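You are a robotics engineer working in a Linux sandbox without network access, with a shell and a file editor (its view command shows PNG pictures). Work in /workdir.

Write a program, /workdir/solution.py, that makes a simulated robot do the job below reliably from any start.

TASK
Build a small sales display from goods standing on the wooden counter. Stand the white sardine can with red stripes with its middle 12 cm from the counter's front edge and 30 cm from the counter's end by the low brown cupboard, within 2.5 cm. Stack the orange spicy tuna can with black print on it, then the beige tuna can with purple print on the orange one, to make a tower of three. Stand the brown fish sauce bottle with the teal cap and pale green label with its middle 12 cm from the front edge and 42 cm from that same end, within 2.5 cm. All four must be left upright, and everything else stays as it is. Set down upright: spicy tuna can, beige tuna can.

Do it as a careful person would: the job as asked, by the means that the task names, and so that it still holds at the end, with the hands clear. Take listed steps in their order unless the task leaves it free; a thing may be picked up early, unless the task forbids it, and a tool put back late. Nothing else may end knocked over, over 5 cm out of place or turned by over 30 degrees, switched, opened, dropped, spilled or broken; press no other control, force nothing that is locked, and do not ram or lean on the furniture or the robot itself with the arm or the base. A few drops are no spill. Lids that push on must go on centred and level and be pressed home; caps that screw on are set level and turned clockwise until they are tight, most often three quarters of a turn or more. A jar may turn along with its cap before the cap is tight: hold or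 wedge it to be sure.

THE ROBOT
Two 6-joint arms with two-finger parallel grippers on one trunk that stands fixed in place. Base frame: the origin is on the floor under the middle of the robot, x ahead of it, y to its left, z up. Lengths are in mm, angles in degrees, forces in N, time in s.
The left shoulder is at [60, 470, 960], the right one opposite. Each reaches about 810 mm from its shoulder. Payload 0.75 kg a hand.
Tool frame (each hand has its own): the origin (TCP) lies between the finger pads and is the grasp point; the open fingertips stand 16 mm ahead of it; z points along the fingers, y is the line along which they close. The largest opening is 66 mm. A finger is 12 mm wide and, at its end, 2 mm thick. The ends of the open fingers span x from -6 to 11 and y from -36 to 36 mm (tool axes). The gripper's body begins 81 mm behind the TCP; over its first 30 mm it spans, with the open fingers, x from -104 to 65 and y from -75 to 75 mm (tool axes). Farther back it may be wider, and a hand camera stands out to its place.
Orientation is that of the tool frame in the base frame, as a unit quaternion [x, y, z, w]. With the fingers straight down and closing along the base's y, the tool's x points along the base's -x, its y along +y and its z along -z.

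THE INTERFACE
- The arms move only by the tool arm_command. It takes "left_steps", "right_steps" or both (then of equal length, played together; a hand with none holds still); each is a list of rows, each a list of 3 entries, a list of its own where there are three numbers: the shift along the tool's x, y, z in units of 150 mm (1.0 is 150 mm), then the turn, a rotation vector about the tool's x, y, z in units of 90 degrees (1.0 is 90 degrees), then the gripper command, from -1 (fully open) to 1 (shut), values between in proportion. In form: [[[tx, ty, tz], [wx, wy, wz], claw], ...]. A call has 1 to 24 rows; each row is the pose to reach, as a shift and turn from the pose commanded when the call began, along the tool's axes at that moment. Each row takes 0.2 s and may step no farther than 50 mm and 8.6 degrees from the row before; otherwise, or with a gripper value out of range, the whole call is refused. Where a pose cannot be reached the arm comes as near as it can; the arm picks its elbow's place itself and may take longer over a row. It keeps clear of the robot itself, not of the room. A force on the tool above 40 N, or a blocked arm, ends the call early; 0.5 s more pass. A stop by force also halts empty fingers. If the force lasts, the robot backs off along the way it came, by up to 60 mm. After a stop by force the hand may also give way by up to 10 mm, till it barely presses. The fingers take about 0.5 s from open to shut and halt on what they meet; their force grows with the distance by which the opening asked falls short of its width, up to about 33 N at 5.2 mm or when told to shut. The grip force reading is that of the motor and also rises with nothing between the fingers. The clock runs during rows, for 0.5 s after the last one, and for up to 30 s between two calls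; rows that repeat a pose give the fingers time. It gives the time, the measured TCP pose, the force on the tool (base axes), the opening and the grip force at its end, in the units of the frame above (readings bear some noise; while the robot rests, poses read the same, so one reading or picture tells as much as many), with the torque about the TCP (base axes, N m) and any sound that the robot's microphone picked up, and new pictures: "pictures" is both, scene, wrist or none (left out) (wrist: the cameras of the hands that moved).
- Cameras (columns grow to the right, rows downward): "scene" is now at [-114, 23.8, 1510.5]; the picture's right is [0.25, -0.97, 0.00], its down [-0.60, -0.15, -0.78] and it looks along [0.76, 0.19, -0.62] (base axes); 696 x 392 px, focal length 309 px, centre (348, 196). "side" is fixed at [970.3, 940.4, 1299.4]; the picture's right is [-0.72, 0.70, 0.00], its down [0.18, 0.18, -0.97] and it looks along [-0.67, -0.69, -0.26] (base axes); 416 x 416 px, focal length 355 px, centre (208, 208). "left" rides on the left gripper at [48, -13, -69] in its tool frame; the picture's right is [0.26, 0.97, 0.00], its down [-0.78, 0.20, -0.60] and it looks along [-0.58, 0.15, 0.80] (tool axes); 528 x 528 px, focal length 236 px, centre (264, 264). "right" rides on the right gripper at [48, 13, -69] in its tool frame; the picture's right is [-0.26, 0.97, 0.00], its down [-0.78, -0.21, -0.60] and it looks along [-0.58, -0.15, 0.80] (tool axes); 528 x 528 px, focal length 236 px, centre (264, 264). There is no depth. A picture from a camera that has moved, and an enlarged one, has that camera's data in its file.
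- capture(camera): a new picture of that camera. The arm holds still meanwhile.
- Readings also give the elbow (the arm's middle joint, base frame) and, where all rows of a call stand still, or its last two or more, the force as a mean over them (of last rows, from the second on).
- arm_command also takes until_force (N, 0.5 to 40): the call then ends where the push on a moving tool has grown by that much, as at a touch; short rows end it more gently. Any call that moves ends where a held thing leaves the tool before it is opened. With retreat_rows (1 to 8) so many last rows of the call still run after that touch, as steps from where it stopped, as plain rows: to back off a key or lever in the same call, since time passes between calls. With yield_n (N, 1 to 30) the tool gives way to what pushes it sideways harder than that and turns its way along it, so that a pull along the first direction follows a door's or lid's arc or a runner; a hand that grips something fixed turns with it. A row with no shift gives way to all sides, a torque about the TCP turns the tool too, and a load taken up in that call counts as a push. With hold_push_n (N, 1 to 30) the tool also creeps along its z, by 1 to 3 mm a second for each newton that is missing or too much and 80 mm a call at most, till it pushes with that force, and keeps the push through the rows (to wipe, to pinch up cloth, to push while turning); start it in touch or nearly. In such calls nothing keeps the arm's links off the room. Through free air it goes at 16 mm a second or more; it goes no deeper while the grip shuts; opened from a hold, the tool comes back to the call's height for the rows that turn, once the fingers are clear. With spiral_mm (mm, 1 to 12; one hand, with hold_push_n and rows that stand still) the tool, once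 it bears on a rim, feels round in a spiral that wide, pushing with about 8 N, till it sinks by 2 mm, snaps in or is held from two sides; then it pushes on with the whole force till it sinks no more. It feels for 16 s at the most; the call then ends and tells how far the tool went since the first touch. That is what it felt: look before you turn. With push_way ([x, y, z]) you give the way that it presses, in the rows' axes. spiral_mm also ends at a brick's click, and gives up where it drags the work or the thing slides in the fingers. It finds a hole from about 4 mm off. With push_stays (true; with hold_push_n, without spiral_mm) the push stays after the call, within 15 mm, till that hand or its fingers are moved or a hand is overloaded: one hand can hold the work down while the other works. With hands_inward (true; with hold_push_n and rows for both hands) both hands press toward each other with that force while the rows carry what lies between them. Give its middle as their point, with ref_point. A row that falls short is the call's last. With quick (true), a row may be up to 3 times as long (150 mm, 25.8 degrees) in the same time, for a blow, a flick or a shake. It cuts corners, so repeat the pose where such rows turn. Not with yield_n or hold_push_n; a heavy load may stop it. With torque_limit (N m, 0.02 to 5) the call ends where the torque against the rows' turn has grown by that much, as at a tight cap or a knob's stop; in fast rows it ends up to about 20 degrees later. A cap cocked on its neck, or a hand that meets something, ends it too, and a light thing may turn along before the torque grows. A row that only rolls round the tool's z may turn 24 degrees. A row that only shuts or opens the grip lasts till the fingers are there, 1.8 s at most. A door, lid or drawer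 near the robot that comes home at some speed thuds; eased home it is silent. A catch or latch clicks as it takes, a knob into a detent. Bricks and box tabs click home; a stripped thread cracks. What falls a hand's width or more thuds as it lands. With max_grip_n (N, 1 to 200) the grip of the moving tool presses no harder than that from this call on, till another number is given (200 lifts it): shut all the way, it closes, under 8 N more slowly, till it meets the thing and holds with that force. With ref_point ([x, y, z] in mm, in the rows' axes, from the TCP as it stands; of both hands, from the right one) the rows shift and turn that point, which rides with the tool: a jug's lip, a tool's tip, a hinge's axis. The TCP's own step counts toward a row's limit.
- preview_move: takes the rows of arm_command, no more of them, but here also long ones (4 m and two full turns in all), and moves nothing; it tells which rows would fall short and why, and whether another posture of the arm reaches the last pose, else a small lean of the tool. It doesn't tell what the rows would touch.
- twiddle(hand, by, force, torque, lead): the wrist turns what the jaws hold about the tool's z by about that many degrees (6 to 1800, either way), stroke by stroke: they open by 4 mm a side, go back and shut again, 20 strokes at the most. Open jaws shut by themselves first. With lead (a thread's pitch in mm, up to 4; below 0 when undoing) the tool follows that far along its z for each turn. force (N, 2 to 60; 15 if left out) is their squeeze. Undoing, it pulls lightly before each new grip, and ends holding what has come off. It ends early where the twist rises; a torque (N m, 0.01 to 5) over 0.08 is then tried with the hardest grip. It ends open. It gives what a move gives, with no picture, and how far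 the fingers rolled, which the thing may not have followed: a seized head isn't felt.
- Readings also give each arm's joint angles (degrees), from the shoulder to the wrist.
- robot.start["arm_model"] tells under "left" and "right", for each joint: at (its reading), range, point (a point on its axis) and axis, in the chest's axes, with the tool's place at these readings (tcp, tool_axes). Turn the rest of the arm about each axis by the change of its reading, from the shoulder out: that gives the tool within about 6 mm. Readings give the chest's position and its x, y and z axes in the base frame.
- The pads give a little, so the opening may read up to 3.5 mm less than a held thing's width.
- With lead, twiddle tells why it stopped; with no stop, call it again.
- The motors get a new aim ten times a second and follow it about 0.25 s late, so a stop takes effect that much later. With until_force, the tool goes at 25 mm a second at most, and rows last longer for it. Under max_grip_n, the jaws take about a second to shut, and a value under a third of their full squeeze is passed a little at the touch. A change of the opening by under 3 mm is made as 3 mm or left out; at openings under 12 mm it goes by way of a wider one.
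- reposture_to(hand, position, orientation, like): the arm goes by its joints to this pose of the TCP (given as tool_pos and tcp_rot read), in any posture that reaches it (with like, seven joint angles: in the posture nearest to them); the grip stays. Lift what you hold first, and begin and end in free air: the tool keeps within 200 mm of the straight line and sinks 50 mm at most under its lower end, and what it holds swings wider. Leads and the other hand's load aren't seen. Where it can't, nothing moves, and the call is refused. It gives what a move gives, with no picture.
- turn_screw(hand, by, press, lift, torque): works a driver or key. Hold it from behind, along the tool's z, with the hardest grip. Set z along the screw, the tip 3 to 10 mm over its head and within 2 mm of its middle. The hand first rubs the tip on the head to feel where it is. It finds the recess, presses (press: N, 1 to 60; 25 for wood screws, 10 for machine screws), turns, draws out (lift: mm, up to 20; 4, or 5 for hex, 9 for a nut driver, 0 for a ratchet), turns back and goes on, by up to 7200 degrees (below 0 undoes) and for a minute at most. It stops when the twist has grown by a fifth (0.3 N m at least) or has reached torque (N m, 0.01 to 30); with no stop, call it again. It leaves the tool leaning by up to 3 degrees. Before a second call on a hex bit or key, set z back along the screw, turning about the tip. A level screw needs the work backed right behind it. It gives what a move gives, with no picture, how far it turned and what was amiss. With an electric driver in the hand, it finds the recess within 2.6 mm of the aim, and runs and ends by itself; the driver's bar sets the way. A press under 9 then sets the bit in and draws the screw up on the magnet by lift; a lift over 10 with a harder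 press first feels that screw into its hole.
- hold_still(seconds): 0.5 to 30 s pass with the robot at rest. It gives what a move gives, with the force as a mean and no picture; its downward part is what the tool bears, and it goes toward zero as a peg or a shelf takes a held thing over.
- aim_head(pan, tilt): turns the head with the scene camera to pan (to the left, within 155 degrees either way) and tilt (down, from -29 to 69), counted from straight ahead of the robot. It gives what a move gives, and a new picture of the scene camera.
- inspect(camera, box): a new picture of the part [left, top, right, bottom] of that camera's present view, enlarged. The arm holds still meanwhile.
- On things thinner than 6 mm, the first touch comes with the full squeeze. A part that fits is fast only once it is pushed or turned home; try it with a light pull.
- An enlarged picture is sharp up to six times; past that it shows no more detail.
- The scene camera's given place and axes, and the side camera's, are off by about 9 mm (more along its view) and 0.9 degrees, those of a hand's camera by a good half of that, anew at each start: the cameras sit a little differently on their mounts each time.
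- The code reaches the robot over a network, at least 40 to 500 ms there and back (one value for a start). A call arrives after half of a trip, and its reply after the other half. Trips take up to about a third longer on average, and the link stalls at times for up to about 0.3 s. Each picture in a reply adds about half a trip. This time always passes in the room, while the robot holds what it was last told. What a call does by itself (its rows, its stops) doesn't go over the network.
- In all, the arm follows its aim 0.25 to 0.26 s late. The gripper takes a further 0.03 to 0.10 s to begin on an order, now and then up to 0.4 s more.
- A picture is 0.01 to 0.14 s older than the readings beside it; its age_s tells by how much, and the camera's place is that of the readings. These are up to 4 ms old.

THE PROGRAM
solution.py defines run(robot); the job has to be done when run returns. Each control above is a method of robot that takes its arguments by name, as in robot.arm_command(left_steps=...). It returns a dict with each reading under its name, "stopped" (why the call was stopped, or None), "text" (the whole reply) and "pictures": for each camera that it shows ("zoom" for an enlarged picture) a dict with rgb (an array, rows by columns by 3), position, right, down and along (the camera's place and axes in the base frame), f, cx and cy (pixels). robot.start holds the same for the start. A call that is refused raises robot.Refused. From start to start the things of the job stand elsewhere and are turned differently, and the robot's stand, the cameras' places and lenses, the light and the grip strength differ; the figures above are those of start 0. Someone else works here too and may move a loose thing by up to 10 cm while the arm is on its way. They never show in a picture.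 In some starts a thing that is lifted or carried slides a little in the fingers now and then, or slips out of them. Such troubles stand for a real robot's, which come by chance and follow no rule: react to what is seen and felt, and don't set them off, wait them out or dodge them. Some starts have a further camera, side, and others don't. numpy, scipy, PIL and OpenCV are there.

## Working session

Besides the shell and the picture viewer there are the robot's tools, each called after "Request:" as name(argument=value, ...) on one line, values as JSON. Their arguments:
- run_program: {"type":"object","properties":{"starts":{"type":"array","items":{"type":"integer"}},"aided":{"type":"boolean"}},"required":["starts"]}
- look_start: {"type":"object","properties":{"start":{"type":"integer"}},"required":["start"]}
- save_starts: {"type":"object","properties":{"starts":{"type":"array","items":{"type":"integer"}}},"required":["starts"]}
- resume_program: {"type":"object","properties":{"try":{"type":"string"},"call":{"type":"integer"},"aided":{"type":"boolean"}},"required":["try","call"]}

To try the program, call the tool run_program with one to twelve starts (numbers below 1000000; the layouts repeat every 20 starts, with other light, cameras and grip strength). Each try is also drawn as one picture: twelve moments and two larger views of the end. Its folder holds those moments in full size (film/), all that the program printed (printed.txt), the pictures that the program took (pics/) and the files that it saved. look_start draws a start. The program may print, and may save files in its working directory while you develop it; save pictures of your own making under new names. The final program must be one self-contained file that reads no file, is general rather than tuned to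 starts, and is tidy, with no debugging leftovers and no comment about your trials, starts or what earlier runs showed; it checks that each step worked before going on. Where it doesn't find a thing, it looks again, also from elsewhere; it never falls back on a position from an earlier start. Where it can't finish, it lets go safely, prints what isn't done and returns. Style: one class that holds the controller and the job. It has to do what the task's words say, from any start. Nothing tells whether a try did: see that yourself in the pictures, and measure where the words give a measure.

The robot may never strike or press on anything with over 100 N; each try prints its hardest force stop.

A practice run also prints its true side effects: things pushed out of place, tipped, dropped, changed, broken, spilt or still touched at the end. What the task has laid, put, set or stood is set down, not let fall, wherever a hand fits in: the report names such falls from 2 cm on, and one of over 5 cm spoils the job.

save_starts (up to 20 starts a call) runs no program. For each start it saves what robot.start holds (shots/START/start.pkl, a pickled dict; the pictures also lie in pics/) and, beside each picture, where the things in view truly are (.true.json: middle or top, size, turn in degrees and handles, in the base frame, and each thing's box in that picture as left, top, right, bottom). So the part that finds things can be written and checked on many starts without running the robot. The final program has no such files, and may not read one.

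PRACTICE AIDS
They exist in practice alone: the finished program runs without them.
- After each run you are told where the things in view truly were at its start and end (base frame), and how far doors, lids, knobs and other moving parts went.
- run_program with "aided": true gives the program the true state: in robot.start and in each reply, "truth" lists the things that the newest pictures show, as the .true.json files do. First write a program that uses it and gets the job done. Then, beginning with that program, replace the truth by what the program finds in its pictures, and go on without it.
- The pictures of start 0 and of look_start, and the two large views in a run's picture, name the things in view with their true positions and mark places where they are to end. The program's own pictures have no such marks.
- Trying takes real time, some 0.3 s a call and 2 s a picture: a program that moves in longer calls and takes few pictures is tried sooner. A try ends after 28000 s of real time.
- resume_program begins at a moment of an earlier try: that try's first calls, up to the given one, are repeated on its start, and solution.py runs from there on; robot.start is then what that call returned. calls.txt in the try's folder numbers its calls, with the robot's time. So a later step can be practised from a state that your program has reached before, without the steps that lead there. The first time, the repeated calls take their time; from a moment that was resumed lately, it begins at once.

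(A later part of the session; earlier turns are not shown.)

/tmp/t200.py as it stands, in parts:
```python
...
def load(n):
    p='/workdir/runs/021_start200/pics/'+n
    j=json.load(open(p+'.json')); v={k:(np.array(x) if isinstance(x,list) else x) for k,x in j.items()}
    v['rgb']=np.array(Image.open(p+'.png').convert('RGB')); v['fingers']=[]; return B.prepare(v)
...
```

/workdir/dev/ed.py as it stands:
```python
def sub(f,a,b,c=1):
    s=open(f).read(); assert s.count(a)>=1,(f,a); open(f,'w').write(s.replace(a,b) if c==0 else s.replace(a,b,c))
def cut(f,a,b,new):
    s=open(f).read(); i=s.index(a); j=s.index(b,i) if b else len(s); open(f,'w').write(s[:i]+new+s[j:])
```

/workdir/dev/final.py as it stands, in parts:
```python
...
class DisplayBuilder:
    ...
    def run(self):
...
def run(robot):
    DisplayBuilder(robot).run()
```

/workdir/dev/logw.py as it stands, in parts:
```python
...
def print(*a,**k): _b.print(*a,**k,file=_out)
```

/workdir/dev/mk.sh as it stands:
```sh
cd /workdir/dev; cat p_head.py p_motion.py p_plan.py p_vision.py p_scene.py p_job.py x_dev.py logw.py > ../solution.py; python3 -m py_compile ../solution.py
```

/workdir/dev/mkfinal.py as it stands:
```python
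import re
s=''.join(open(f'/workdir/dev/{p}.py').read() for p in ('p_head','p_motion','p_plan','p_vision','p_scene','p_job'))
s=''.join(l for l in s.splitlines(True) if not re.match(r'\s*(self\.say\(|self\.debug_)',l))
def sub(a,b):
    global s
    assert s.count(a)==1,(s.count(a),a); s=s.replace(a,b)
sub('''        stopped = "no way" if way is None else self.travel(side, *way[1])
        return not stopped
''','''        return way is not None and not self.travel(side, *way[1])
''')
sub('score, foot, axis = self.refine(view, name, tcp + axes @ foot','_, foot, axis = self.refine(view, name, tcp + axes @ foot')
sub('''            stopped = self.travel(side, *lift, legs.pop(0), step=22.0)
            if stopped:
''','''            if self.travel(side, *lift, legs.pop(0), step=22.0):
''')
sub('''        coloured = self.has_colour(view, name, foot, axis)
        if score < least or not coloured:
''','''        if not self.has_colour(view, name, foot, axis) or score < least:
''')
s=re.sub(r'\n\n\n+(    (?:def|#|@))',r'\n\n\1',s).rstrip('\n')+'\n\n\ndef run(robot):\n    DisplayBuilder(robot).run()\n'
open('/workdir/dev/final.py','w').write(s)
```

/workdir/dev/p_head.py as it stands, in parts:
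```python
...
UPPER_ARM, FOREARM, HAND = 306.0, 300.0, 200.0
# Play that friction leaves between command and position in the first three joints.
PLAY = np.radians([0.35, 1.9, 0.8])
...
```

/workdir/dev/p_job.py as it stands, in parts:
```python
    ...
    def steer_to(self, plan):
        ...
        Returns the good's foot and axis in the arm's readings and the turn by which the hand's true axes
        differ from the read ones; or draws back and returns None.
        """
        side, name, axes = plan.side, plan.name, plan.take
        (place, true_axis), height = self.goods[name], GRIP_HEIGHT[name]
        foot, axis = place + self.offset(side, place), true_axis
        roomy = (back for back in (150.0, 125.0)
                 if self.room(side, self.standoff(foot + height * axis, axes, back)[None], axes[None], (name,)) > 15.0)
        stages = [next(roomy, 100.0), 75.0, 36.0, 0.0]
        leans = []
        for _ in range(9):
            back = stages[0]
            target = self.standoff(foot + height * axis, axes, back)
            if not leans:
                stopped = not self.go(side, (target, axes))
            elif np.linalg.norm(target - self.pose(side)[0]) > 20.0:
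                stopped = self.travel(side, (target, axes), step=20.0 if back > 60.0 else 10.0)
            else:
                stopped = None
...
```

View /tmp/m200b.png

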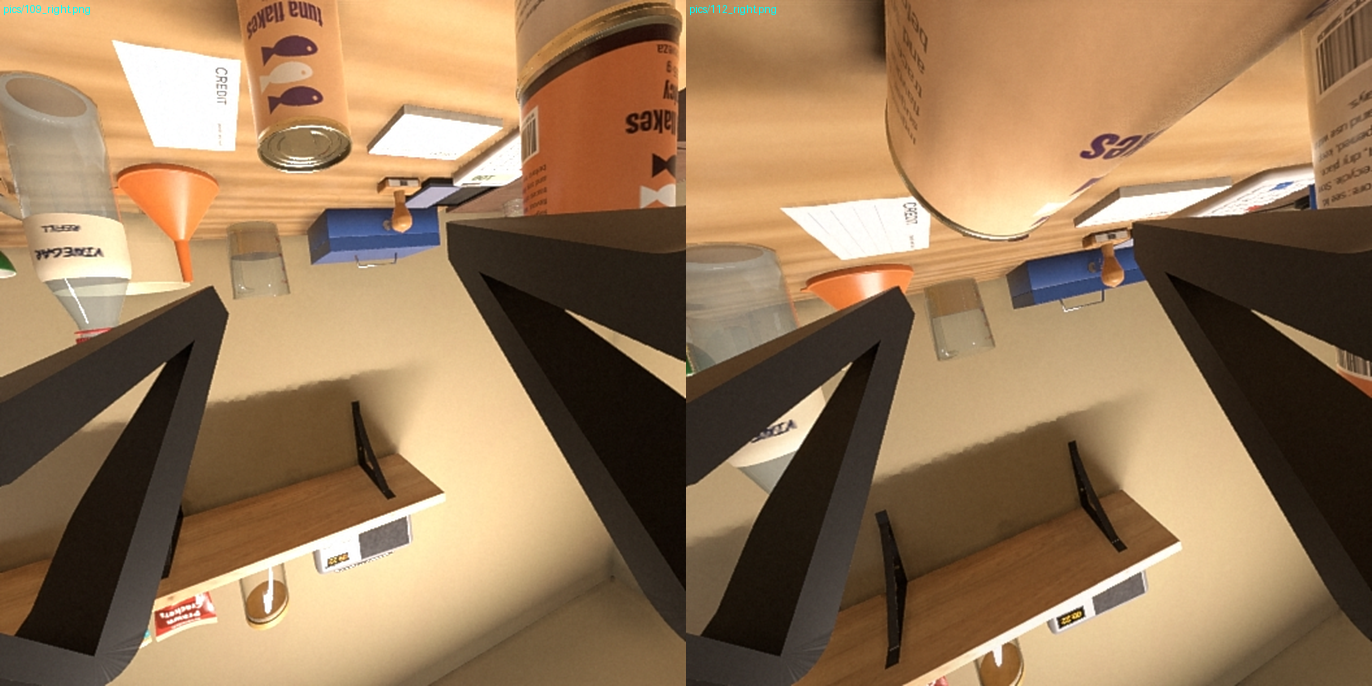

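```bash
cd /workdir/dev; cat > events.py <<'E'
"""events.py RUNPREFIX: grasps, aborted approaches and in-hand changes, from the pictures of a final-build run."""
import sys,glob,json,os,numpy as np,cv2
def patch(f,side):
    g=cv2.imread(f,0).astype(np.float32); g=np.log(g+10)
    g=cv2.GaussianBlur(g,(0,0),2)-cv2.GaussianBlur(g,(0,0),9)
    return g
def shift(a,b):
    t=a[130:260,215:315]; r=cv2.matchTemplate(b[:400,130:400],t,cv2.TM_CCOEFF_NORMED)
    _,m,_,(x,y)=cv2.minMaxLoc(r); return m,x-85,y-130
def dark(f):
    g=cv2.imread(f)[...,2]; return g<45
for d in sorted(glob.glob(f'/workdir/runs/{sys.argv[1]}*')):
    fs=[f for f in sorted(glob.glob(d+'/pics/*.png')) if not os.path.basename(f).startswith('000') and 'scene' not in f][2:]
    groups=[[]]
    for f in fs:
        j=json.load(open(f[:-3]+'json'))
        if 'zoom' in f:
            if j['position'][2]>1400 and groups[-1]: groups.append([])
            if j['position'][2]<=1400: groups[-1].append((f,'zoom',j))
        else: groups[-1].append((f,f.split('_')[-1][:-4],j))
    out=[]
    for g in filter(None,groups):
        n=lambda f:os.path.basename(f)[:3]
        side=max(('left','right'),key=lambda s:sum(x[1]==s for x in g))
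        h=[x for x in g if x[1]==side]
        k=next((i for i in range(3,len(h)-1) if np.linalg.norm(np.subtract(h[i][2]['position'],h[i-1][2]['position']))<12 and h[i+1][2]['position'][2]-h[i][2]['position'][2]>12),None)
        if k is None: out.append(f'[{n(g[0][0])} {side[0]} no grip, {len(h)} looks]'); continue
        a=patch(h[k][0],side); ev=[]
        for f,_,_ in h[k+1:]:
            m,dx,dy=shift(a,patch(f,side))
            if m<0.6 or np.hypot(dx,dy)>12: ev.append(f'{n(f)}:{m:.1f}/{dx},{dy}')
        z=sum(x[1]=='zoom' for x in g)
        out.append(f'[{n(h[k][0])} {side[0]} {len(h)-k-1} held'+(f' {z} stack' if z else '')+(' CHANGE '+' '.join(ev[:2]) if ev else '')+']')
    print(os.path.basename(d),' '.join(out))
E
python3 events.py 021; echo; python3 events.py 020; python3 summ.py 020 | cut -c1-200 | head -50
```

```text
021_start200 [032 l 3 held] [070 l 4 held 5 stack] [107 r no grip, 2 looks] [128 r no grip, 1 looks] [152 r 4 held CHANGE 161:0.4/16,3] [180 r no grip, 5 looks] [211 r 2 held CHANGE 217:0.9/-11,-40] [242 r 3 held] [274 r 4 held 3 stack CHANGE 280:0.7/-5,-28 282:0.7/-1,-13] [312 r 3 held]
021_start201 [035 r 2 held] [078 r 4 held 4 stack] [112 r no grip, 2 looks] [143 r 5 held 5 stack] [186 r 3 held CHANGE 188:0.8/-8,-34 190:0.8/-5,-16]
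021_start202 [028 l 3 held] [069 l 4 held 4 stack] [113 r 3 held] [147 r 4 held 4 stack] [185 r 2 held CHANGE 190:0.4/4,13]
021_start203 [018 l no grip, 2 looks] [045 l 3 held] [085 l 4 held 6 stack] [134 r 4 held 4 stack] [176 r 3 held]
021_start204 [030 l 3 held] [067 l 4 held 4 stack] [111 r 2 held] [145 r 4 held 2 stack] [185 r 2 held]
021_start205 [031 l 3 held] [072 l 4 held 4 stack] [119 r 4 held 5 stack] [166 r 3 held]
021_start206 [018 l no grip, 2 looks] [043 l 3 held] [082 l 4 held 4 stack] [114 l no grip, 1 looks] [142 r 2 held CHANGE 146:0.6/-20,-128] [178 r 4 held 2 stack CHANGE 184:0.8/-1,-23 187:0.8/-1,-23] [213 r 3 held]
021_start207 [030 l 3 held] [067 l 4 held 4 stack] [114 r 5 held 3 stack] [153 r 2 held]
021_start208 [017 l no grip, 2 looks] [044 l 2 held] [083 r 2 held CHANGE 088:0.8/-6,-11] [123 l 4 held 5 stack] [172 r 4 held 2 stack] [206 r 2 held]
021_start209 [033 l 3 held] [075 l 4 held 4 stack] [121 r 2 held] [142 r no grip, 2 looks] [173 r 5 held 4 stack] [217 r 3 held]
021_start210 [031 l 3 held] [073 l 4 held 4 stack] [120 r 5 held 4 stack CHANGE 124:0.7/3,16 128:0.4/2,0] [163 r 2 held]
021_start211 [027 l 3 held] [069 r 4 held 5 stack] [118 r 4 held 4 stack] [161 r 3 held]

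020_start100 [032 l 3 held] [071 l 4 held 5 stack] [121 r 1 held] [153 r 5 held 5 stack] [197 r 2 held]
020_start122 [031 l 3 held] [069 l 4 held 4 stack] [114 r 3 held] [150 r 4 held 4 stack] [190 r 2 held]
020_start124 [029 l 3 held CHANGE 037:0.7/-7,-10] [069 l 4 held 3 stack] [109 r 2 held] [140 r 4 held 3 stack] [179 r 2 held]
020_start130 [030 l 3 held] [068 l 4 held 4 stack] [111 r 3 held] [148 r 4 held 3 stack] [185 r 3 held CHANGE 189:0.9/0,-16 192:0.9/0,-16]
020_start148 [034 l 3 held] [075 l 4 held 4 stack] [123 r 5 held 4 stack CHANGE 130:0.9/1,-12 132:0.8/0,-28] [167 r 2 held]
020_start149 [032 l 2 held] [069 l 4 held 4 stack] [112 r 3 held] [149 r 4 held 3 stack] [186 r 2 held]
020_start57 [030 l 3 held CHANGE 037:0.9/5,-17] [071 l 4 held 2 stack] [115 r 4 held 3 stack] [154 r 2 held]
020_start77 [029 l 3 held] [054 l no grip, 2 looks] [089 r 4 held 4 stack] [136 r 2 held CHANGE 140:0.6/-30,-105] [168 r 3 held 4 stack CHANGE 173:0.7/-8,-41 175:0.6/-9,-41] [205 r 2 held]
020_start86 [029 l 3 held] [071 l 4 held 4 stack] [118 r 4 held 2 stack] [158 r 2 held]
020_start94 [032 l 3 held] [074 l 4 held 4 stack] [120 r 5 held] [164 l 5 held 5 stack] [210 r 1 held CHANGE 212:0.5/-27,-111] [237 r 2 held]
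57 |#12 sar-l |#43 spi-l |#78 bei-r |#116 fis-r
77 |#12 sar-l |#42 spi-l look(0.2,j21) |#57 spi-r |#98 bei-r slide32 #117 FAIL(53.2) |#130 bei-r slide11 |#165 fis-r
86 |#12 sar-l |#42 spi-l |#82 bei-r look(0.65,j34) |#117 fis-r
94 |#12 sar-l |#46 spi-l |#85 bei-r |#120 bei-l |#166 fis-r #180 FAIL(51.5) |#192 fis-r
100 |#12 sar-l |#45 spi-l |#85 bei-r look(0.7,j39) #103 stopped stopped in row 8 (right #103 FAIL(0.0) |#112 bei-r |#158 fis-r
122 |#12 sar-l |#43 spi-l |#81 fis-r |#110 bei-r |#149 fis-r
124 |#12 sar-l |#42 spi-l |#77 fis-r |#102 bei-r |#137 fis-r
130 |#12 sar-l |#42 spi-l |#79 fis-r |#107 bei-r |#144 fis-r
148 |#12 sar-l |#47 spi-l |#84 bei-r slide6 |#126 fis-r
149 |#12 sar-l look(0.65,j38) |#42 spi-l |#79 fis-r |#107 bei-r |#144 fis-r
```

```bash
cd /workdir/dev; cp final.py old4/final_021.py; python3 - <<'E'
from ed import sub
sub('p_job.py','''        stages = [next(roomy, 100.0), 75.0, 36.0, 0.0]
        leans = []
        for _ in range(9):''','''        far = next(roomy, 100.0)
        stages, leans = [far, (far + 75.0) / 2, 75.0, 36.0, 0.0], []
        for _ in range(10):''')
E
sh mk.sh; cat summ.py | head -30
```

```text
import sys,glob,re
for d in sorted(glob.glob('/workdir/runs/'+sys.argv[1]+'_*'),key=lambda d:int(d.split('start')[-1])):
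    L=open(d+'/out.txt').read().split('\n'); ev=[]; g0=None
    for l in L:
        w=l.split()
        if len(w)<3: continue
        if w[2]=='transfer': ev.append(f'|{w[1]} {w[3][:3]}-{"l" if " left " in l else "r"}'); g0=None
        elif w[2]=='done' and w[3]!='True': ev.append(f'{w[1]} FAIL({w[4]})')
        elif w[2]=='look':
            j=[float(x) for x in re.search(r'jump \[(.*?)\]',l).group(1).split()]; sc=float(re.search(r' (\d\.\d+) miss',l).group(1))
            if sum(x*x for x in j)**.5>34 or sc<0.48: ev.append(f'look({sc},j{sum(x*x for x in j)**.5:.0f})')
        elif w[2]=='load':
            g=float(w[5]); g0=g0 or g
            if abs(g-g0)>6: ev.append(f'slide{g-g0:.0f}'); g0=g
            if float(w[3])<0.7: ev.append(f'load{w[3]}')
        elif w[2]=='stopped' or (w[2]=='go' and w[-1]!='None') or w[2]=='by': ev.append(' '.join(w[1:8]))
        elif w[2]=='watch' and float(re.search(r' (\d\.\d+) \[',l).group(1))<0.48: ev.append('watch'+re.search(r' (\d\.\d+) \[',l).group(1))
        elif w[2]=='stack' and min(float(w[3]),float(w[4]))<0.46: ev.append(f'stack({w[3]},{w[4]})')
        elif w[0] in('Stopped:','Not'): ev.append(l[:60])
    print(d.split('start')[-1],' '.join(ev))
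```

Request:
run_program(starts=[212,213,214,215,216,217,218,219,220,240,260,200])

```text
start 212: the program ran to its end; ended at 354 s after 194 calls; force stops 0; side effects: none; picture: runs/022_start212/film.png
truly, at the start (base frame, mm): sardine can middle [481.0, 258.0, 888.0], turned 111.0 degrees; counter front top [405.0, -269.0, 845.0], turned -90.0 degrees; spicy tuna can middle [333.0, 267.0, 889.0], turned 3.0 degrees; tuna can middle [457.0, -171.0, 889.0], turned 56.0 degrees; fish sauce bottle middle [350.0, -179.0, 930.0], turned -98.0 degrees; fish sauce cap middle [350.0, -179.0, 1011.0], turned -98.0 degrees; refill bottle cap middle [600.0, -175.0, 1033.0], turned -90.0 degrees; empty refill bottle middle [600.0, -175.0, 942.0], turned -90.0 degrees; credit slip pad middle [605.0, 170.0, 849.0], turned -93.0 degrees; coin middle [575.0, 40.0, 846.0], turned -90.0 degrees; credit slip middle [600.0, -78.0, 846.0], its own corners [[535.0, -114.0, 845.0], [662.0, -118.0, 845.0], [665.0, -42.0, 845.0], [538.0, -38.0, 845.0]], 100% lying open; coin middle [630.0, 0.0, 846.0], turned -40.0 degrees; calculator middle [630.0, 320.0, 855.0], turned -86.0 degrees; top counter drawer middle [539.0, 138.0, 731.0], slid to 0.0 (shut 0.0, open 475.0)
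truly, at the end (base frame, mm): sardine can middle [402.0, 101.0, 888.0], turned 88.0 degrees; counter front top [405.0, -269.0, 845.0], turned -90.0 degrees; spicy tuna can middle [401.0, 100.0, 975.0], turned 7.0 degrees; tuna can middle [402.0, 101.0, 1063.0], turned 90.0 degrees; fish sauce bottle middle [413.0, -16.0, 930.0], turned -98.0 degrees; refill bottle cap middle [600.0, -175.0, 1033.0], turned -90.0 degrees; fish sauce cap middle [413.0, -16.0, 1011.0], turned -98.0 degrees; empty refill bottle middle [600.0, -175.0, 942.0], turned -90.0 degrees; kitchen scale tare button middle [569.0, -505.0, 864.0], slid to -0.0 (shut 0.0, open 2.0); soy sauce cap middle [580.0, -715.0, 1033.0], turned -160.0 degrees; calculator middle [630.0, 320.0, 855.0], turned -86.0 degrees
truly, parts that move: top counter drawer slides from 0 (shut) to 475 (open) mm: 0 at the start, 0 to 0 on the way, 0 at the end; kitchen scale tare button slides from 0 (shut) to 2 (open) mm: -0 at the start, -0 to -0 on the way, -0 at the end; ink pad lid turns from 0 (shut) to 180 (open) degrees: 180 at the start, 180 to 180 on the way, 180 at the end; second counter drawer slides from 0 (shut) to 475 (open) mm: 0 at the start, 0 to 0 on the way, 0 at the end

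start 213: the program ran to its end; ended at 324 s after 215 calls; force stops 1, the hardest at 40 N; side effects: none; picture: runs/022_start213/film.png
truly, at the start (base frame, mm): sardine can middle [567.0, 251.0, 888.0], turned -104.0 degrees; counter front top [505.0, -269.0, 845.0], turned -90.0 degrees; spicy tuna can middle [466.0, 244.0, 889.0], turned 139.0 degrees; tuna can middle [543.0, -91.0, 889.0], turned 147.0 degrees; fish sauce bottle middle [582.0, -197.0, 930.0], turned -56.0 degrees; fish sauce cap middle [582.0, -197.0, 1011.0], turned -56.0 degrees; refill bottle cap middle [700.0, -175.0, 1033.0], turned -90.0 degrees; credit slip pad middle [705.0, 170.0, 849.0], turned -93.0 degrees
truly, at the end (base frame, mm): sardine can middle [501.0, 98.0, 888.0], turned -102.0 degrees; counter front top [505.0, -269.0, 845.0], turned -90.0 degrees; spicy tuna can middle [501.0, 96.0, 975.0], turned 131.0 degrees; tuna can middle [502.0, 95.0, 1063.0], turned 171.0 degrees; fish sauce bottle middle [500.0, -20.0, 930.0], turned -35.0 degrees; refill bottle cap middle [700.0, -175.0, 1033.0], turned -90.0 degrees; fish sauce cap middle [500.0, -20.0, 1011.0], turned -35.0 degrees
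truly, parts that move: top counter drawer slides from 0 (shut) to 475 (open) mm: 0 at the start, 0 to 0 on the way, 0 at the end; ink pad lid turns from 0 (shut) to 180 (open) degrees: 180 at the start, 180 to 180 on the way, 180 at the end; second counter drawer slides from 0 (shut) to 475 (open) mm: 0 at the start, 0 to 0 on the way, 0 at the end

start 214: the program ran to its end; ended at 363 s after 195 calls; force stops 0; side effects: none; picture: runs/022_start214/film.png
truly, at the start (base frame, mm): sardine can middle [529.0, 227.0, 888.0], turned -140.0 degrees; counter front top [505.0, -269.0, 845.0], turned -90.0 degrees; spicy tuna can middle [416.0, 215.0, 889.0], turned -81.0 degrees; tuna can middle [553.0, -219.0, 889.0], turned -6.0 degrees; fish sauce bottle middle [468.0, -164.0, 930.0], turned -139.0 degrees; fish sauce cap middle [468.0, -164.0, 1011.0], turned -139.0 degrees; refill bottle cap middle [700.0, -175.0, 1033.0], turned -90.0 degrees
truly, at the end (base frame, mm): sardine can middle [500.0, 104.0, 888.0], turned -125.0 degrees; counter front top [505.0, -269.0, 845.0], turned -90.0 degrees; spicy tuna can middle [499.0, 104.0, 975.0], turned -87.0 degrees; tuna can middle [499.0, 102.0, 1063.0], turned -64.0 degrees; fish sauce bottle middle [495.0, -15.0, 930.0], turned -130.0 degrees; refill bottle cap middle [700.0, -175.0, 1033.0], turned -90.0 degrees; fish sauce cap middle [495.0, -15.0, 1011.0], turned -130.0 degrees
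truly, parts that move: top counter drawer slides from 0 (shut) to 475 (open) mm: 0 at the start, 0 to 0 on the way, 0 at the end; ink pad lid turns from 0 (shut) to 180 (open) degrees: 180 at the start, 180 to 180 on the way, 180 at the end; second counter drawer slides from 0 (shut) to 475 (open) mm: 0 at the start, 0 to 0 on the way, 0 at the end

start 215: the program ran to its end; ended at 249 s after 157 calls; force stops 0; side effects: none; picture: runs/022_start215/film.png
truly, at the start (base frame, mm): sardine can middle [536.0, 169.0, 888.0], turned 133.0 degrees; counter front top [455.0, -319.0, 845.0], turned -90.0 degrees; spicy tuna can middle [399.0, 144.0, 889.0], turned 22.0 degrees; tuna can middle [513.0, -65.0, 889.0], turned 21.0 degrees; fish sauce bottle middle [439.0, -256.0, 930.0], turned 125.0 degrees; fish sauce cap middle [439.0, -256.0, 1011.0], turned 125.0 degrees; refill bottle cap middle [650.0, -225.0, 1033.0], turned -90.0 degrees; credit slip pad middle [655.0, 120.0, 849.0], turned -93.0 degrees; empty refill bottle middle [650.0, -225.0, 942.0], turned -90.0 degrees; coin middle [625.0, -10.0, 846.0], turned -90.0 degrees
truly, at the end (base frame, mm): sardine can middle [447.0, 48.0, 888.0], turned 168.0 degrees; counter front top [455.0, -319.0, 845.0], turned -90.0 degrees; spicy tuna can middle [446.0, 50.0, 975.0], turned 21.0 degrees; tuna can middle [446.0, 51.0, 1063.0], turned 34.0 degrees; fish sauce bottle middle [446.0, -73.0, 930.0], turned 143.0 degrees; refill bottle cap middle [650.0, -225.0, 1033.0], turned -90.0 degrees; fish sauce cap middle [446.0, -73.0, 1011.0], turned 143.0 degrees; empty refill bottle middle [650.0, -225.0, 942.0], turned -90.0 degrees
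truly, parts that move: top counter drawer slides from 0 (shut) to 475 (open) mm: 0 at the start, 0 to 0 on the way, 0 at the end; ink pad lid turns from 0 (shut) to 180 (open) degrees: 180 at the start, 180 to 180 on the way, 180 at the end; second counter drawer slides from 0 (shut) to 475 (open) mm: 0 at the start, 0 to 0 on the way, 0 at the end; kitchen scale tare button slides from 0 (shut) to 2 (open) mm: -0 at the start, -0 to -0 on the way, -0 at the end

start 216: the program ran to its end; ended at 295 s after 184 calls; force stops 0; side effects: none; picture: runs/022_start216/film.png
truly, at the start (base frame, mm): sardine can middle [493.0, 179.0, 888.0], turned -7.0 degrees; counter front top [405.0, -319.0, 845.0], turned -90.0 degrees; spicy tuna can middle [364.0, 182.0, 889.0], turned 60.0 degrees; tuna can middle [474.0, -148.0, 889.0], turned -41.0 degrees; fish sauce bottle middle [367.0, -191.0, 930.0], turned -56.0 degrees; fish sauce cap middle [367.0, -191.0, 1011.0], turned -56.0 degrees; refill bottle cap middle [600.0, -225.0, 1033.0], turned -90.0 degrees; empty refill bottle middle [600.0, -225.0, 942.0], turned -90.0 degrees; coin middle [575.0, -10.0, 846.0], turned -90.0 degrees; credit slip middle [600.0, -128.0, 846.0], its own corners [[535.0, -164.0, 845.0], [662.0, -168.0, 845.0], [665.0, -92.0, 845.0], [538.0, -88.0, 845.0]], 100% lying open; coin middle [630.0, -50.0, 846.0], turned -40.0 degrees; credit slip pad middle [605.0, 120.0, 849.0], turned -93.0 degrees
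truly, at the end (base frame, mm): sardine can middle [394.0, 43.0, 888.0], turned 3.0 degrees; counter front top [405.0, -319.0, 845.0], turned -90.0 degrees; spicy tuna can middle [394.0, 41.0, 975.0], turned 51.0 degrees; tuna can middle [393.0, 43.0, 1063.0], turned -20.0 degrees; fish sauce bottle middle [400.0, -67.0, 930.0], turned -48.0 degrees; refill bottle cap middle [600.0, -225.0, 1033.0], turned -90.0 degrees; fish sauce cap middle [400.0, -67.0, 1011.0], turned -48.0 degrees; empty refill bottle middle [600.0, -225.0, 942.0], turned -90.0 degrees; rice scoop middle [670.0, -340.0, 866.0], turned 2.0 degrees
truly, parts that move: kitchen scale tare button slides from 0 (shut) to 2 (open) mm: -0 at the start, -0 to -0 on the way, -0 at the end; top counter drawer slides from 0 (shut) to 475 (open) mm: 0 at the start, 0 to 0 on the way, 0 at the end; ink pad lid turns from 0 (shut) to 180 (open) degrees: 180 at the start, 180 to 180 on the way, 180 at the end; second counter drawer slides from 0 (shut) to 475 (open) mm: 0 at the start, 0 to 0 on the way, 0 at the end; left counter cupboard door turns from 0 (shut) to 108 (open) degrees: 0 at the start, 0 to 0 on the way, 0 at the end

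start 217: the program ran to its end; ended at 251 s after 156 calls; force stops 0; side effects: none; picture: runs/022_start217/film.png
truly, at the start (base frame, mm): sardine can middle [559.0, 191.0, 888.0], turned -50.0 degrees; counter front top [505.0, -369.0, 845.0], turned -90.0 degrees; spicy tuna can middle [430.0, 187.0, 889.0], turned 152.0 degrees; tuna can middle [549.0, -191.0, 889.0], turned -43.0 degrees; fish sauce bottle middle [518.0, -297.0, 930.0], turned 92.0 degrees; fish sauce cap middle [518.0, -297.0, 1011.0], turned 92.0 degrees
truly, at the end (base frame, mm): sardine can middle [498.0, 3.0, 888.0], turned -53.0 degrees; counter front top [505.0, -369.0, 845.0], turned -90.0 degrees; spicy tuna can middle [498.0, 4.0, 975.0], turned 140.0 degrees; tuna can middle [500.0, 3.0, 1063.0], turned 21.0 degrees; fish sauce bottle middle [495.0, -123.0, 930.0], turned 110.0 degrees; fish sauce cap middle [495.0, -123.0, 1011.0], turned 110.0 degrees; refill bottle cap middle [700.0, -275.0, 1033.0], turned -90.0 degrees; empty refill bottle middle [700.0, -275.0, 942.0], turned -90.0 degrees
truly, parts that move: top counter drawer slides from 0 (shut) to 475 (open) mm: 0 at the start, 0 to 0 on the way, 0 at the end; ink pad lid turns from 0 (shut) to 180 (open) degrees: 180 at the start, 180 to 180 on the way, 180 at the end; second counter drawer slides from 0 (shut) to 475 (open) mm: 0 at the start, 0 to 0 on the way, 0 at the end; kitchen scale tare button slides from 0 (shut) to 2 (open) mm: -0 at the start, -0 to -0 on the way, -0 at the end

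start 218: the program ran to its end; ended at 265 s after 155 calls; force stops 0; side effects: none; picture: runs/022_start218/film.png
truly, at the start (base frame, mm): sardine can middle [532.0, 136.0, 888.0], turned -42.0 degrees; counter front top [455.0, -319.0, 845.0], turned -90.0 degrees; spicy tuna can middle [393.0, 152.0, 889.0], turned -20.0 degrees; tuna can middle [531.0, -88.0, 889.0], turned -24.0 degrees; fish sauce bottle middle [441.0, -243.0, 930.0], turned 17.0 degrees; fish sauce cap middle [441.0, -243.0, 1011.0], turned 17.0 degrees; refill bottle cap middle [650.0, -225.0, 1033.0], turned -90.0 degrees; coin middle [625.0, -10.0, 846.0], turned -90.0 degrees; empty refill bottle middle [650.0, -225.0, 942.0], turned -90.0 degrees; credit slip pad middle [655.0, 120.0, 849.0], turned -93.0 degrees
truly, at the end (base frame, mm): sardine can middle [452.0, 57.0, 888.0], turned 0.0 degrees; counter front top [455.0, -319.0, 845.0], turned -90.0 degrees; spicy tuna can middle [451.0, 57.0, 975.0], turned -18.0 degrees; tuna can middle [451.0, 56.0, 1063.0], turned 19.0 degrees; fish sauce bottle middle [453.0, -68.0, 930.0], turned 31.0 degrees; refill bottle cap middle [650.0, -225.0, 1033.0], turned -90.0 degrees; fish sauce cap middle [453.0, -68.0, 1011.0], turned 31.0 degrees; empty refill bottle middle [650.0, -225.0, 942.0], turned -90.0 degrees
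truly, parts that move: top counter drawer slides from 0 (shut) to 475 (open) mm: 0 at the start, 0 to 0 on the way, 0 at the end; ink pad lid turns from 0 (shut) to 180 (open) degrees: 180 at the start, 180 to 180 on the way, 180 at the end; second counter drawer slides from 0 (shut) to 475 (open) mm: 0 at the start, 0 to 0 on the way, 0 at the end; kitchen scale tare button slides from 0 (shut) to 2 (open) mm: -0 at the start, -0 to -0 on the way, -0 at the end

start 219: the program ran to its end; ended at 270 s after 171 calls; force stops 0; side effects: none; picture: runs/022_start219/film.png
truly, at the start (base frame, mm): sardine can middle [506.0, 192.0, 888.0], turned 84.0 degrees; counter front top [455.0, -319.0, 845.0], turned -90.0 degrees; spicy tuna can middle [394.0, 176.0, 889.0], turned -177.0 degrees; tuna can middle [477.0, -95.0, 889.0], turned -16.0 degrees; fish sauce bottle middle [475.0, -238.0, 930.0], turned 180.0 degrees; fish sauce cap middle [475.0, -238.0, 1011.0], turned 180.0 degrees; refill bottle cap middle [650.0, -225.0, 1033.0], turned -90.0 degrees; coin middle [625.0, -10.0, 846.0], turned -90.0 degrees; empty refill bottle middle [650.0, -225.0, 942.0], turned -90.0 degrees; credit slip pad middle [655.0, 120.0, 849.0], turned -93.0 degrees
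truly, at the end (base frame, mm): sardine can middle [448.0, 51.0, 888.0], turned 85.0 degrees; counter front top [455.0, -319.0, 845.0], turned -90.0 degrees; spicy tuna can middle [448.0, 50.0, 975.0], turned 153.0 degrees; tuna can middle [449.0, 48.0, 1063.0], turned 26.0 degrees; fish sauce bottle middle [450.0, -74.0, 930.0], turned -160.0 degrees; refill bottle cap middle [650.0, -225.0, 1033.0], turned -90.0 degrees; fish sauce cap middle [450.0, -74.0, 1011.0], turned -160.0 degrees; empty refill bottle middle [650.0, -225.0, 942.0], turned -90.0 degrees
truly, parts that move: top counter drawer slides from 0 (shut) to 475 (open) mm: 0 at the start, 0 to 0 on the way, 0 at the end; ink pad lid turns from 0 (shut) to 180 (open) degrees: 180 at the start, 180 to 180 on the way, 180 at the end; second counter drawer slides from 0 (shut) to 475 (open) mm: 0 at the start, 0 to 0 on the way, 0 at the end

start 220: the program ran to its end; ended at 313 s after 181 calls; force stops 0; side effects: none; picture: runs/022_start220/film.png
truly, at the start (base frame, mm): sardine can middle [588.0, 199.0, 888.0], turned -134.0 degrees; counter front top [505.0, -319.0, 845.0], turned -90.0 degrees; spicy tuna can middle [460.0, 222.0, 889.0], turned -88.0 degrees; tuna can middle [578.0, -66.0, 889.0], turned -64.0 degrees; fish sauce bottle middle [532.0, -252.0, 930.0], turned -107.0 degrees; fish sauce cap middle [532.0, -252.0, 1011.0], turned -107.0 degrees; refill bottle cap middle [700.0, -225.0, 1033.0], turned -90.0 degrees
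truly, at the end (base frame, mm): sardine can middle [498.0, 48.0, 888.0], turned -120.0 degrees; counter front top [505.0, -319.0, 845.0], turned -90.0 degrees; spicy tuna can middle [499.0, 46.0, 975.0], turned -98.0 degrees; tuna can middle [496.0, 47.0, 1063.0], turned -78.0 degrees; fish sauce bottle middle [505.0, -63.0, 930.0], turned -87.0 degrees; fish sauce cap middle [505.0, -63.0, 1011.0], turned -87.0 degrees; refill bottle cap middle [700.0, -225.0, 1033.0], turned -90.0 degrees
truly, parts that move: top counter drawer slides from 0 (shut) to 475 (open) mm: 0 at the start, 0 to 0 on the way, 0 at the end; ink pad lid turns from 0 (shut) to 180 (open) degrees: 180 at the start, 180 to 180 on the way, 180 at the end; second counter drawer slides from 0 (shut) to 475 (open) mm: 0 at the start, 0 to 0 on the way, 0 at the end; kitchen scale tare button slides from 0 (shut) to 2 (open) mm: -0 at the start, -0 to -0 on the way, -0 at the end

start 240: the program ran to its end; ended at 288 s after 169 calls; force stops 0; side effects: none; picture: runs/022_start240/film.png
truly, at the start (base frame, mm): sardine can middle [588.0, 199.0, 888.0], turned -134.0 degrees; counter front top [505.0, -319.0, 845.0], turned -90.0 degrees; spicy tuna can middle [460.0, 222.0, 889.0], turned -88.0 degrees; tuna can middle [578.0, -66.0, 889.0], turned -64.0 degrees; fish sauce bottle middle [532.0, -252.0, 930.0], turned -107.0 degrees; fish sauce cap middle [532.0, -252.0, 1011.0], turned -107.0 degrees; refill bottle cap middle [700.0, -225.0, 1033.0], turned -90.0 degrees
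truly, at the end (base frame, mm): sardine can middle [494.0, 44.0, 888.0], turned -117.0 degrees; counter front top [505.0, -319.0, 845.0], turned -90.0 degrees; spicy tuna can middle [495.0, 46.0, 975.0], turned -100.0 degrees; tuna can middle [493.0, 48.0, 1063.0], turned -38.0 degrees; fish sauce bottle middle [507.0, -64.0, 930.0], turned -88.0 degrees; fish sauce cap middle [507.0, -64.0, 1011.0], turned -88.0 degrees; refill bottle cap middle [700.0, -225.0, 1033.0], turned -90.0 degrees
truly, parts that move: ink pad lid turns from 0 (shut) to 180 (open) degrees: 180 at the start, 180 to 180 on the way, 180 at the end; top counter drawer slides from 0 (shut) to 475 (open) mm: 0 at the start, 0 to 0 on the way, 0 at the end; second counter drawer slides from 0 (shut) to 475 (open) mm: 0 at the start, 0 to 0 on the way, 0 at the end; kitchen scale tare button slides from 0 (shut) to 2 (open) mm: -0 at the start, -0 to -0 on the way, -0 at the end

start 260: the program ran to its end; ended at 308 s after 201 calls; force stops 0; side effects: none; picture: runs/022_start260/film.png
truly, at the start (base frame, mm): sardine can middle [588.0, 199.0, 888.0], turned -134.0 degrees; counter front top [505.0, -319.0, 845.0], turned -90.0 degrees; spicy tuna can middle [460.0, 222.0, 889.0], turned -88.0 degrees; tuna can middle [578.0, -66.0, 889.0], turned -64.0 degrees; fish sauce bottle middle [532.0, -252.0, 930.0], turned -107.0 degrees; fish sauce cap middle [532.0, -252.0, 1011.0], turned -107.0 degrees
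truly, at the end (base frame, mm): sardine can middle [497.0, 45.0, 888.0], turned -119.0 degrees; counter front top [505.0, -319.0, 845.0], turned -90.0 degrees; spicy tuna can middle [497.0, 43.0, 975.0], turned -74.0 degrees; tuna can middle [497.0, 41.0, 1063.0], turned -37.0 degrees; fish sauce bottle middle [493.0, -71.0, 930.0], turned -87.0 degrees; fish sauce cap middle [493.0, -71.0, 1011.0], turned -87.0 degrees; refill bottle cap middle [700.0, -225.0, 1033.0], turned -90.0 degrees
truly, parts that move: top counter drawer slides from 0 (shut) to 475 (open) mm: 0 at the start, 0 to 0 on the way, 0 at the end; ink pad lid turns from 0 (shut) to 180 (open) degrees: 180 at the start, 180 to 180 on the way, 180 at the end; second counter drawer slides from 0 (shut) to 475 (open) mm: 0 at the start, 0 to 0 on the way, 0 at the end; kitchen scale tare button slides from 0 (shut) to 2 (open) mm: -0 at the start, -0 to -0 on the way, -0 at the end

start 200: the program ran to its end; ended at 254 s after 173 calls; force stops 0; side effects: none; picture: runs/022_start200/film.png
truly, at the start (base frame, mm): sardine can middle [588.0, 199.0, 888.0], turned -134.0 degrees; counter front top [505.0, -319.0, 845.0], turned -90.0 degrees; spicy tuna can middle [460.0, 222.0, 889.0], turned -88.0 degrees; tuna can middle [578.0, -66.0, 889.0], turned -64.0 degrees; fish sauce bottle middle [532.0, -252.0, 930.0], turned -107.0 degrees; fish sauce cap middle [532.0, -252.0, 1011.0], turned -107.0 degrees; refill bottle cap middle [700.0, -225.0, 1033.0], turned -90.0 degrees
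truly, at the end (base frame, mm): sardine can middle [497.0, 44.0, 888.0], turned -124.0 degrees; counter front top [505.0, -319.0, 845.0], turned -90.0 degrees; spicy tuna can middle [496.0, 43.0, 975.0], turned -99.0 degrees; tuna can middle [497.0, 43.0, 1063.0], turned -39.0 degrees; fish sauce bottle middle [495.0, -69.0, 930.0], turned -86.0 degrees; fish sauce cap middle [495.0, -69.0, 1011.0], turned -86.0 degrees; refill bottle cap middle [700.0, -225.0, 1033.0], turned -90.0 degrees
truly, parts that move: top counter drawer slides from 0 (shut) to 475 (open) mm: 0 at the start, 0 to 0 on the way, 0 at the end; ink pad lid turns from 0 (shut) to 180 (open) degrees: 180 at the start, 180 to 180 on the way, 180 at the end; second counter drawer slides from 0 (shut) to 475 (open) mm: 0 at the start, 0 to 0 on the way, 0 at the end; kitchen scale tare button slides from 0 (shut) to 2 (open) mm: -0 at the start, -0 to -0 on the way, -0 at the end
```

```bash
cd /workdir/dev; python3 summ.py 022 | cut -c1-230; grep -E "lower|state|done" ../runs/022_start212/out.txt | tail -8 | cut -c1-200; echo; grep -B3 -A2 -E "stopped|force" ../runs/022_start213/out.txt | cut -c1-220 | head -24; cat errs.py | head -30
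```

```text
200 |#12 sar-l |#47 spi-l |#91 bei-r look(0.66,j40) |#138 fis-r
212 |#12 sar-l |#46 spi-l |#85 fis-r |#115 bei-r |#161 fis-r
213 |#11 sar-l |#47 spi-l |#88 bei-r #115 stopped stopped in row 4 (right #115 FAIL(52.7) |#137 bei-l |#183 fis-r
214 |#12 sar-l |#43 spi-l |#82 bei-r |#118 bei-l |#165 fis-r
215 |#12 sar-l |#46 spi-l |#85 bei-r |#127 fis-r
216 |#12 sar-l |#46 spi-l |#85 fis-r |#112 bei-r |#153 fis-r
217 |#12 sar-l |#44 spi-l |#83 bei-r |#126 fis-r
218 |#12 sar-l |#46 spi-l |#85 bei-r |#126 fis-r
219 |#12 sar-l |#42 spi-l look(0.17,j24) |#56 spi-l |#97 bei-r |#142 fis-r
220 |#12 sar-l |#48 spi-l |#90 bei-r look(0.71,j37) look(0.31,j22) |#104 bei-r |#145 fis-r
240 |#12 sar-l |#45 spi-l |#88 bei-r look(0.71,j41) |#135 fis-r
260 |#12 sar-l |#48 spi-l look(0.2,j27) |#62 spi-l |#101 bei-r look(0.68,j40) |#145 fis-r #160 FAIL(50.7) |#173 fis-r
295 #161 state beige [125.4 306.3 174. ] spicy [127.2 304.7  87. ] sardi [124.  303.3   0. ] fish  [185.2 733.7   0. ]
335 #182 lower [-1.6 -0.7 12.4] [-3.4, -2.4, 1.9] None
336 #183 lower [-2.3 -1.   3.3] [-9.6, -10.8, 1.8] None
338 #184 lower [-1.2 -1.7 -5.7] [-8.4, -9.0, 4.1] None
340 #185 lower [-0.5  0.1 -7.8] [-7.1, -10.6, 4.9] None
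341 #186 lower [-0.1  0.1 -8.3] [-3.0, -4.2, 7.3] None
341 #186 done True 51.6
351 #194 state beige [125.4 306.3 174. ] spicy [122.4 305.5  87. ] fish  [133.9 421.    0. ] sardi [124.3 303.4   0. ]

169 #110 load 1.45 grip 58.6 swing [ 0.3 -0.3 -0.6] 52.7
172 #112 load 1.48 grip 58.8 swing [ 0.1 -0.6 -0.3] 52.7
172 #114 stack 0.67 0.68 miss [  7.   -4.1 -55. ] lean [-1.4  2.6] gap 53.6 [-23.1, -27.0, -14.7]
177 #115 stopped stopped in row 4 (right hand): the force on the tool passed its limit at 40 N (the readings are from after the stop); the commanded pose is now the measured one
177 #115 done False 52.7
177 #116 load 1.46 grip 58.8 swing [ 0.3 -1.  -0.6] 52.7
import re,glob,numpy as np
T={ # true end (sardine x,y, bottle x,y, top x,y)
'014_start40':(495,44,491,-68,505,-319),'014_start41':(453,53,454,-73,455,-319),'014_start42':(399,97,400,-14,405,-269),'014_start44':(448,102,444,-18,455,-269),
'014_start45':(402,50,403,-73,405,-319),'014_start47':(450,98,453,-22,455,-269),'014_start50':(446,40,444,-64,455,-319),'014_start52':(398,103,403,-21,405,-269),
'014_start54':(501,101,495,-18,505,-269),'014_start55':(450,45,448,-70,455,-319),'014_start59':(440,62,443,-68,455,-319),
'020_start57':(502,0,500,-123,505,-369),'020_start100':(497,45,492,-70,505,-319),'020_start149':(450,50,453,-65,455,-319),'020_start77':(502,0,502,-120,505,-369),
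'020_start86':(400,51,410,-70,405,-319),'020_start122':(398,99,397,-22,405,-269),'020_start94':(501,99,498,-15,505,-269),'020_start124':(452,100,447,-19,455,-269),'020_start130':(447,39,445,-69,455,-319),'020_start148':(459,47,445,-68,455,-319)}
H=[];E=[]
for r,(sx,sy,bx,by,tx,ty) in T.items():
    l=[l for l in open(f'/workdir/runs/{r}/out.txt') if ' state ' in l][-1]
    g={n.strip():np.array(v.split(),float) for n,v in re.findall(r'(\w[\w ]{4}) \[(.*?)\]',l)}
    for n,x,y,goal in (('sardi',sx,sy,300),('fish',bx,by,420)):
        t=np.array([x-(tx-130),ty+670-y]); H.append(g[n][:2]-t); E.append(g[n][:2]-[120,goal])
H=np.array(H);E=np.array(E); np.set_printoptions(precision=1,suppress=True)
print('head-true',H.mean(0),H.std(0),np.abs(H).max(0)); print('head-goal',E.mean(0),E.std(0),np.sort(np.linalg.norm(E,axis=1))[-8:]); print('true-goal',np.sort(np.linalg.norm(E-H,axis=1))[-8:])
```

```bash
cd /workdir/dev; sed -n '/#145 transfer/,/#173 transfer/p' ../runs/022_start260/out.txt | cut -c1-190 | tail -16; echo; sed -n '/#116 load/,/#137 transfer/p' ../runs/022_start213/out.txt | cut -c1-190; echo; sed -n '/#90 transfer/,/#104 transfer/p' ../runs/022_start220/out.txt | cut -c1-190
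```

```text
241 #153 look right fish sauce bottle 36.0 0.66 miss [-3.4  3.1 33.8] lean [ 2.4 -5.  -0.3] jump [1.4 2.7 3.2]
244 #156 look right fish sauce bottle 0.0 0.62 miss [-1.2  1.   0.9] lean [ 1.4 -5.1 -0.2] jump [ 2.7  1.8 -0.4]
247 #158 grip 52.3 22.2 0.62 [59.1 -0.4 35.4] [-49.8   0.2 -28.3]
249 #160 load 1.0 grip 97.0 swing [ 0.4 -3.9 -0.5] 50.7
249 #160 done False 50.7
254 #162 lower [-1.6 -0.5  4.6] [-11.4, -8.0, -0.6] None
256 #163 lower [-1.9 -0.9 -0.6] [-7.2, -5.0, 1.9] None
257 #164 lower [-2.5 -1.2 -2.8] [-5.3, -0.7, 4.4] None
258 #165 lower [-2.2 -0.6 -3. ] [-9.2, -4.7, 8.7] None
266 #169 go right 257 None
266 #170 head beige tuna can 0.68 [ 494.5   46.6 1017.5] [ 0. -0.  1.] True [ 7.6 -0.8]
266 #171 head spicy tuna can 0.72 [493.1  47.5 934.7] [0. 0. 1.] True [ 30.4 -18.3]
266 #172 head sardine can 0.82 [485.7  48.4 851.1] [-0.  0.  1.] True [-6.1 15.6]
266 #173 head fish sauce bottle 0.68 [ 521.8 -242.9  850.1] [0. 0. 1.] True [-62.4  32.2]
266 #173 state beige [120.  308.4 174. ] spicy [124.  306.4  87. ] sardi [119.1 305.4   0. ] fish  [151.4 599.7   0. ]
266 #173 transfer fish sauce bottle right 4.7 pitch 30 swing 12 12 to [119.  419.7   0. ] [0. 0. 1.]

177 #116 load 1.46 grip 58.8 swing [ 0.3 -1.  -0.6] 52.7
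177 #116 carry (3705, [[508.0, 2.0, 1091.0], [508.0, 2.0, 929.0], [452.0, 1.0, 929.0]])
181 #118 load 1.38 grip 59.0 swing [ 1.4 -0.6 -3. ] 52.4
184 #120 load 1.35 grip 59.3 swing [ 1.3 -0.6 -2.7] 52.7
187 #122 load 1.36 grip 59.3 swing [ 1.3 -1.  -2.7] 52.7
191 #125 lower [ 1.4  0.8 11.3] [-11.1, -9.4, 2.2] None
193 #126 lower [ 0.9 -0.1  6.6] [-0.4, 0.5, 3.8] None
194 #127 lower [ 0.4 -0.5  1.7] [-6.4, -6.1, 5.4] None
195 #128 lower [0.3 0.4 1.9] [-1.1, -5.2, 9.3] None
205 #132 go right 390 None
208 #133 go left 195 None
208 #134 head spicy tuna can 0.7 [498.6 103.2 930.1] [-0.  0.  1.] True [ 29.7 -17.8]
208 #135 head beige tuna can 0.71 [448.    6.5 844.8] [-0.  0.  1.] True [10.9 -5.3]
208 #136 head sardine can 0.79 [492.8 104.3 850.5] [-0.  0.  1.] True [-5.7 14.4]
208 #137 head fish sauce bottle 0.61 [ 571.6 -188.   857.1] [-0.  0.  1.] True [-61.6  32.9]
208 #137 state spicy [121.7 304.1  87. ] beige [ 71.6 399.7   0. ] sardi [123.6 301.8   0. ] fish  [205.7 600.1   0. ]
208 #137 transfer beige tuna can left 21.3 pitch 50 swing 30 0 to [121.7 304.1 175. ] [0. 0. 1.]

154 #90 transfer beige tuna can right 24.3 pitch 30 swing -15 0 to [119.2 307.2 175. ] [0. 0. 1.]
162 #91 go left 283 None
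162 #92 watch spicy tuna can 0.69 [489.3  43.  918.4] [ 1.8 -4.4]
168 #93 go right 334 None
168 #94 look right beige tuna can 150.0 0.71 miss [ 56.2  -8.5 165.6] lean [ 6.4 -4.1 -0.5] jump [-15.9 -13.2 -31.2]
172 #96 look right beige tuna can 112.5 0.31 miss [ 25.9 -13.3 108.9] lean [ 6.7 -4.  -0.5] jump [ -9.1 -17.4  -9.2]
177 #97 go right 371 None
180 #98 go left 274 None
180 #99 head spicy tuna can 0.76 [506.6  38.6 930. ] [-0. -0.  1.] True [ 28.8 -16.5]
180 #100 head sardine can 0.82 [501.7  40.7 848.3] [-0. -0.  1.] True [-7.6 15.9]
180 #101 head fish sauce bottle 0.67 [ 531.5 -258.6  847.2] [-0. -0.  1.] True [-67.8  34.1]
180 #102 head beige tuna can 0.24 [564.1 -67.4 861.5] [-0.  0.  1.] True [-0.5 -0.9]
180 #104 head beige tuna can 0.73 [501.3 -57.6 844.9] [-0. -0.  1.] True [10.3 -3.1]
180 #104 state spicy [119.3 307.1  87. ] sardi [120.  304.8   0. ] fish  [153.4 605.2   0. ] beige [117.6 403.4   0. ]
180 #104 transfer beige tuna can right 22.4 pitch 30 swing 15 0 to [119.3 307.1 175. ] [0. 0. 1.]
```

```bash
cd /workdir/dev; python3 mkfinal.py && python3 -m py_compile final.py && python3 lint.py final.py && awk 'length>120' final.py | wc -l; diff old4/final_021.py final.py; cp final.py ../solution.py; tail -52 ../solution.py; grep -n "#" ../solution.py | grep -v -- "-----" | wc -l
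```

```text
unused globals {'run'}
classes ['DisplayBuilder']
unused methods {'__init__'}
unused attrs set()
undefined self attrs set()
find_fingertips unused {'self'}
[]
0
1019,1021c1019,1021
<         stages = [next(roomy, 100.0), 75.0, 36.0, 0.0]
<         leans = []
<         for _ in range(9):
---
>         far = next(roomy, 100.0)
>         stages, leans = [far, (far + 75.0) / 2, 75.0, 36.0, 0.0], []
>         for _ in range(10):
        else:
            goal = self.spare_poses(name, self.counter_point(*SPOT[BOTTLE]))[0]
            direct = self.plan_aside(name)
        if direct and direct.cost < DETOUR_COST + 20.0:
            return direct
        detour = self.plan_detour(name, goal)
        return min(filter(None, (direct, detour)), key=lambda plan: plan.cost, default=None)

    def build(self):
        for side in SHOULDER:
            self.park(side)
            self.calibrate_hand(side)
        self.find_counter()
        if len(self.goods) < len(HEIGHT):
            self.survey()
        for _ in range(16):
            name = next((name for name in HEIGHT if not self.in_place(name)), None)
            if name is None:
                return
            if name not in self.goods:
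                raise RuntimeError(f"the {name} is not to be seen")
            plan = self.next_plan(name)
            if plan is None:
                raise RuntimeError(f"no arm gets the {name} to its place")
            self.last_seen = None
            if not self.transfer(plan):
                self.failures.append(plan)
            for side in (plan.side, OTHER[plan.side]):
                self.park(side)
            self.survey()
            if self.last_seen and self.last_seen[1] in self.goods:
                side, name, reading = self.last_seen
                self.note_sighting(side, self.goods[name][0], reading)
        raise RuntimeError("too many attempts")

    def run(self):
        try:
            self.build()
        except Exception as trouble:
            print("Stopped:", trouble)
                if self.held:
                    self.put_down()
                    self.let_go()
                for side in SHOULDER:
                    self.park(side)
        for name in HEIGHT:
            print(f"The {name} is in place." if self.in_place(name) else f"Not done: the {name} is not in place.")


def run(robot):
    DisplayBuilder(robot).run()
20
```

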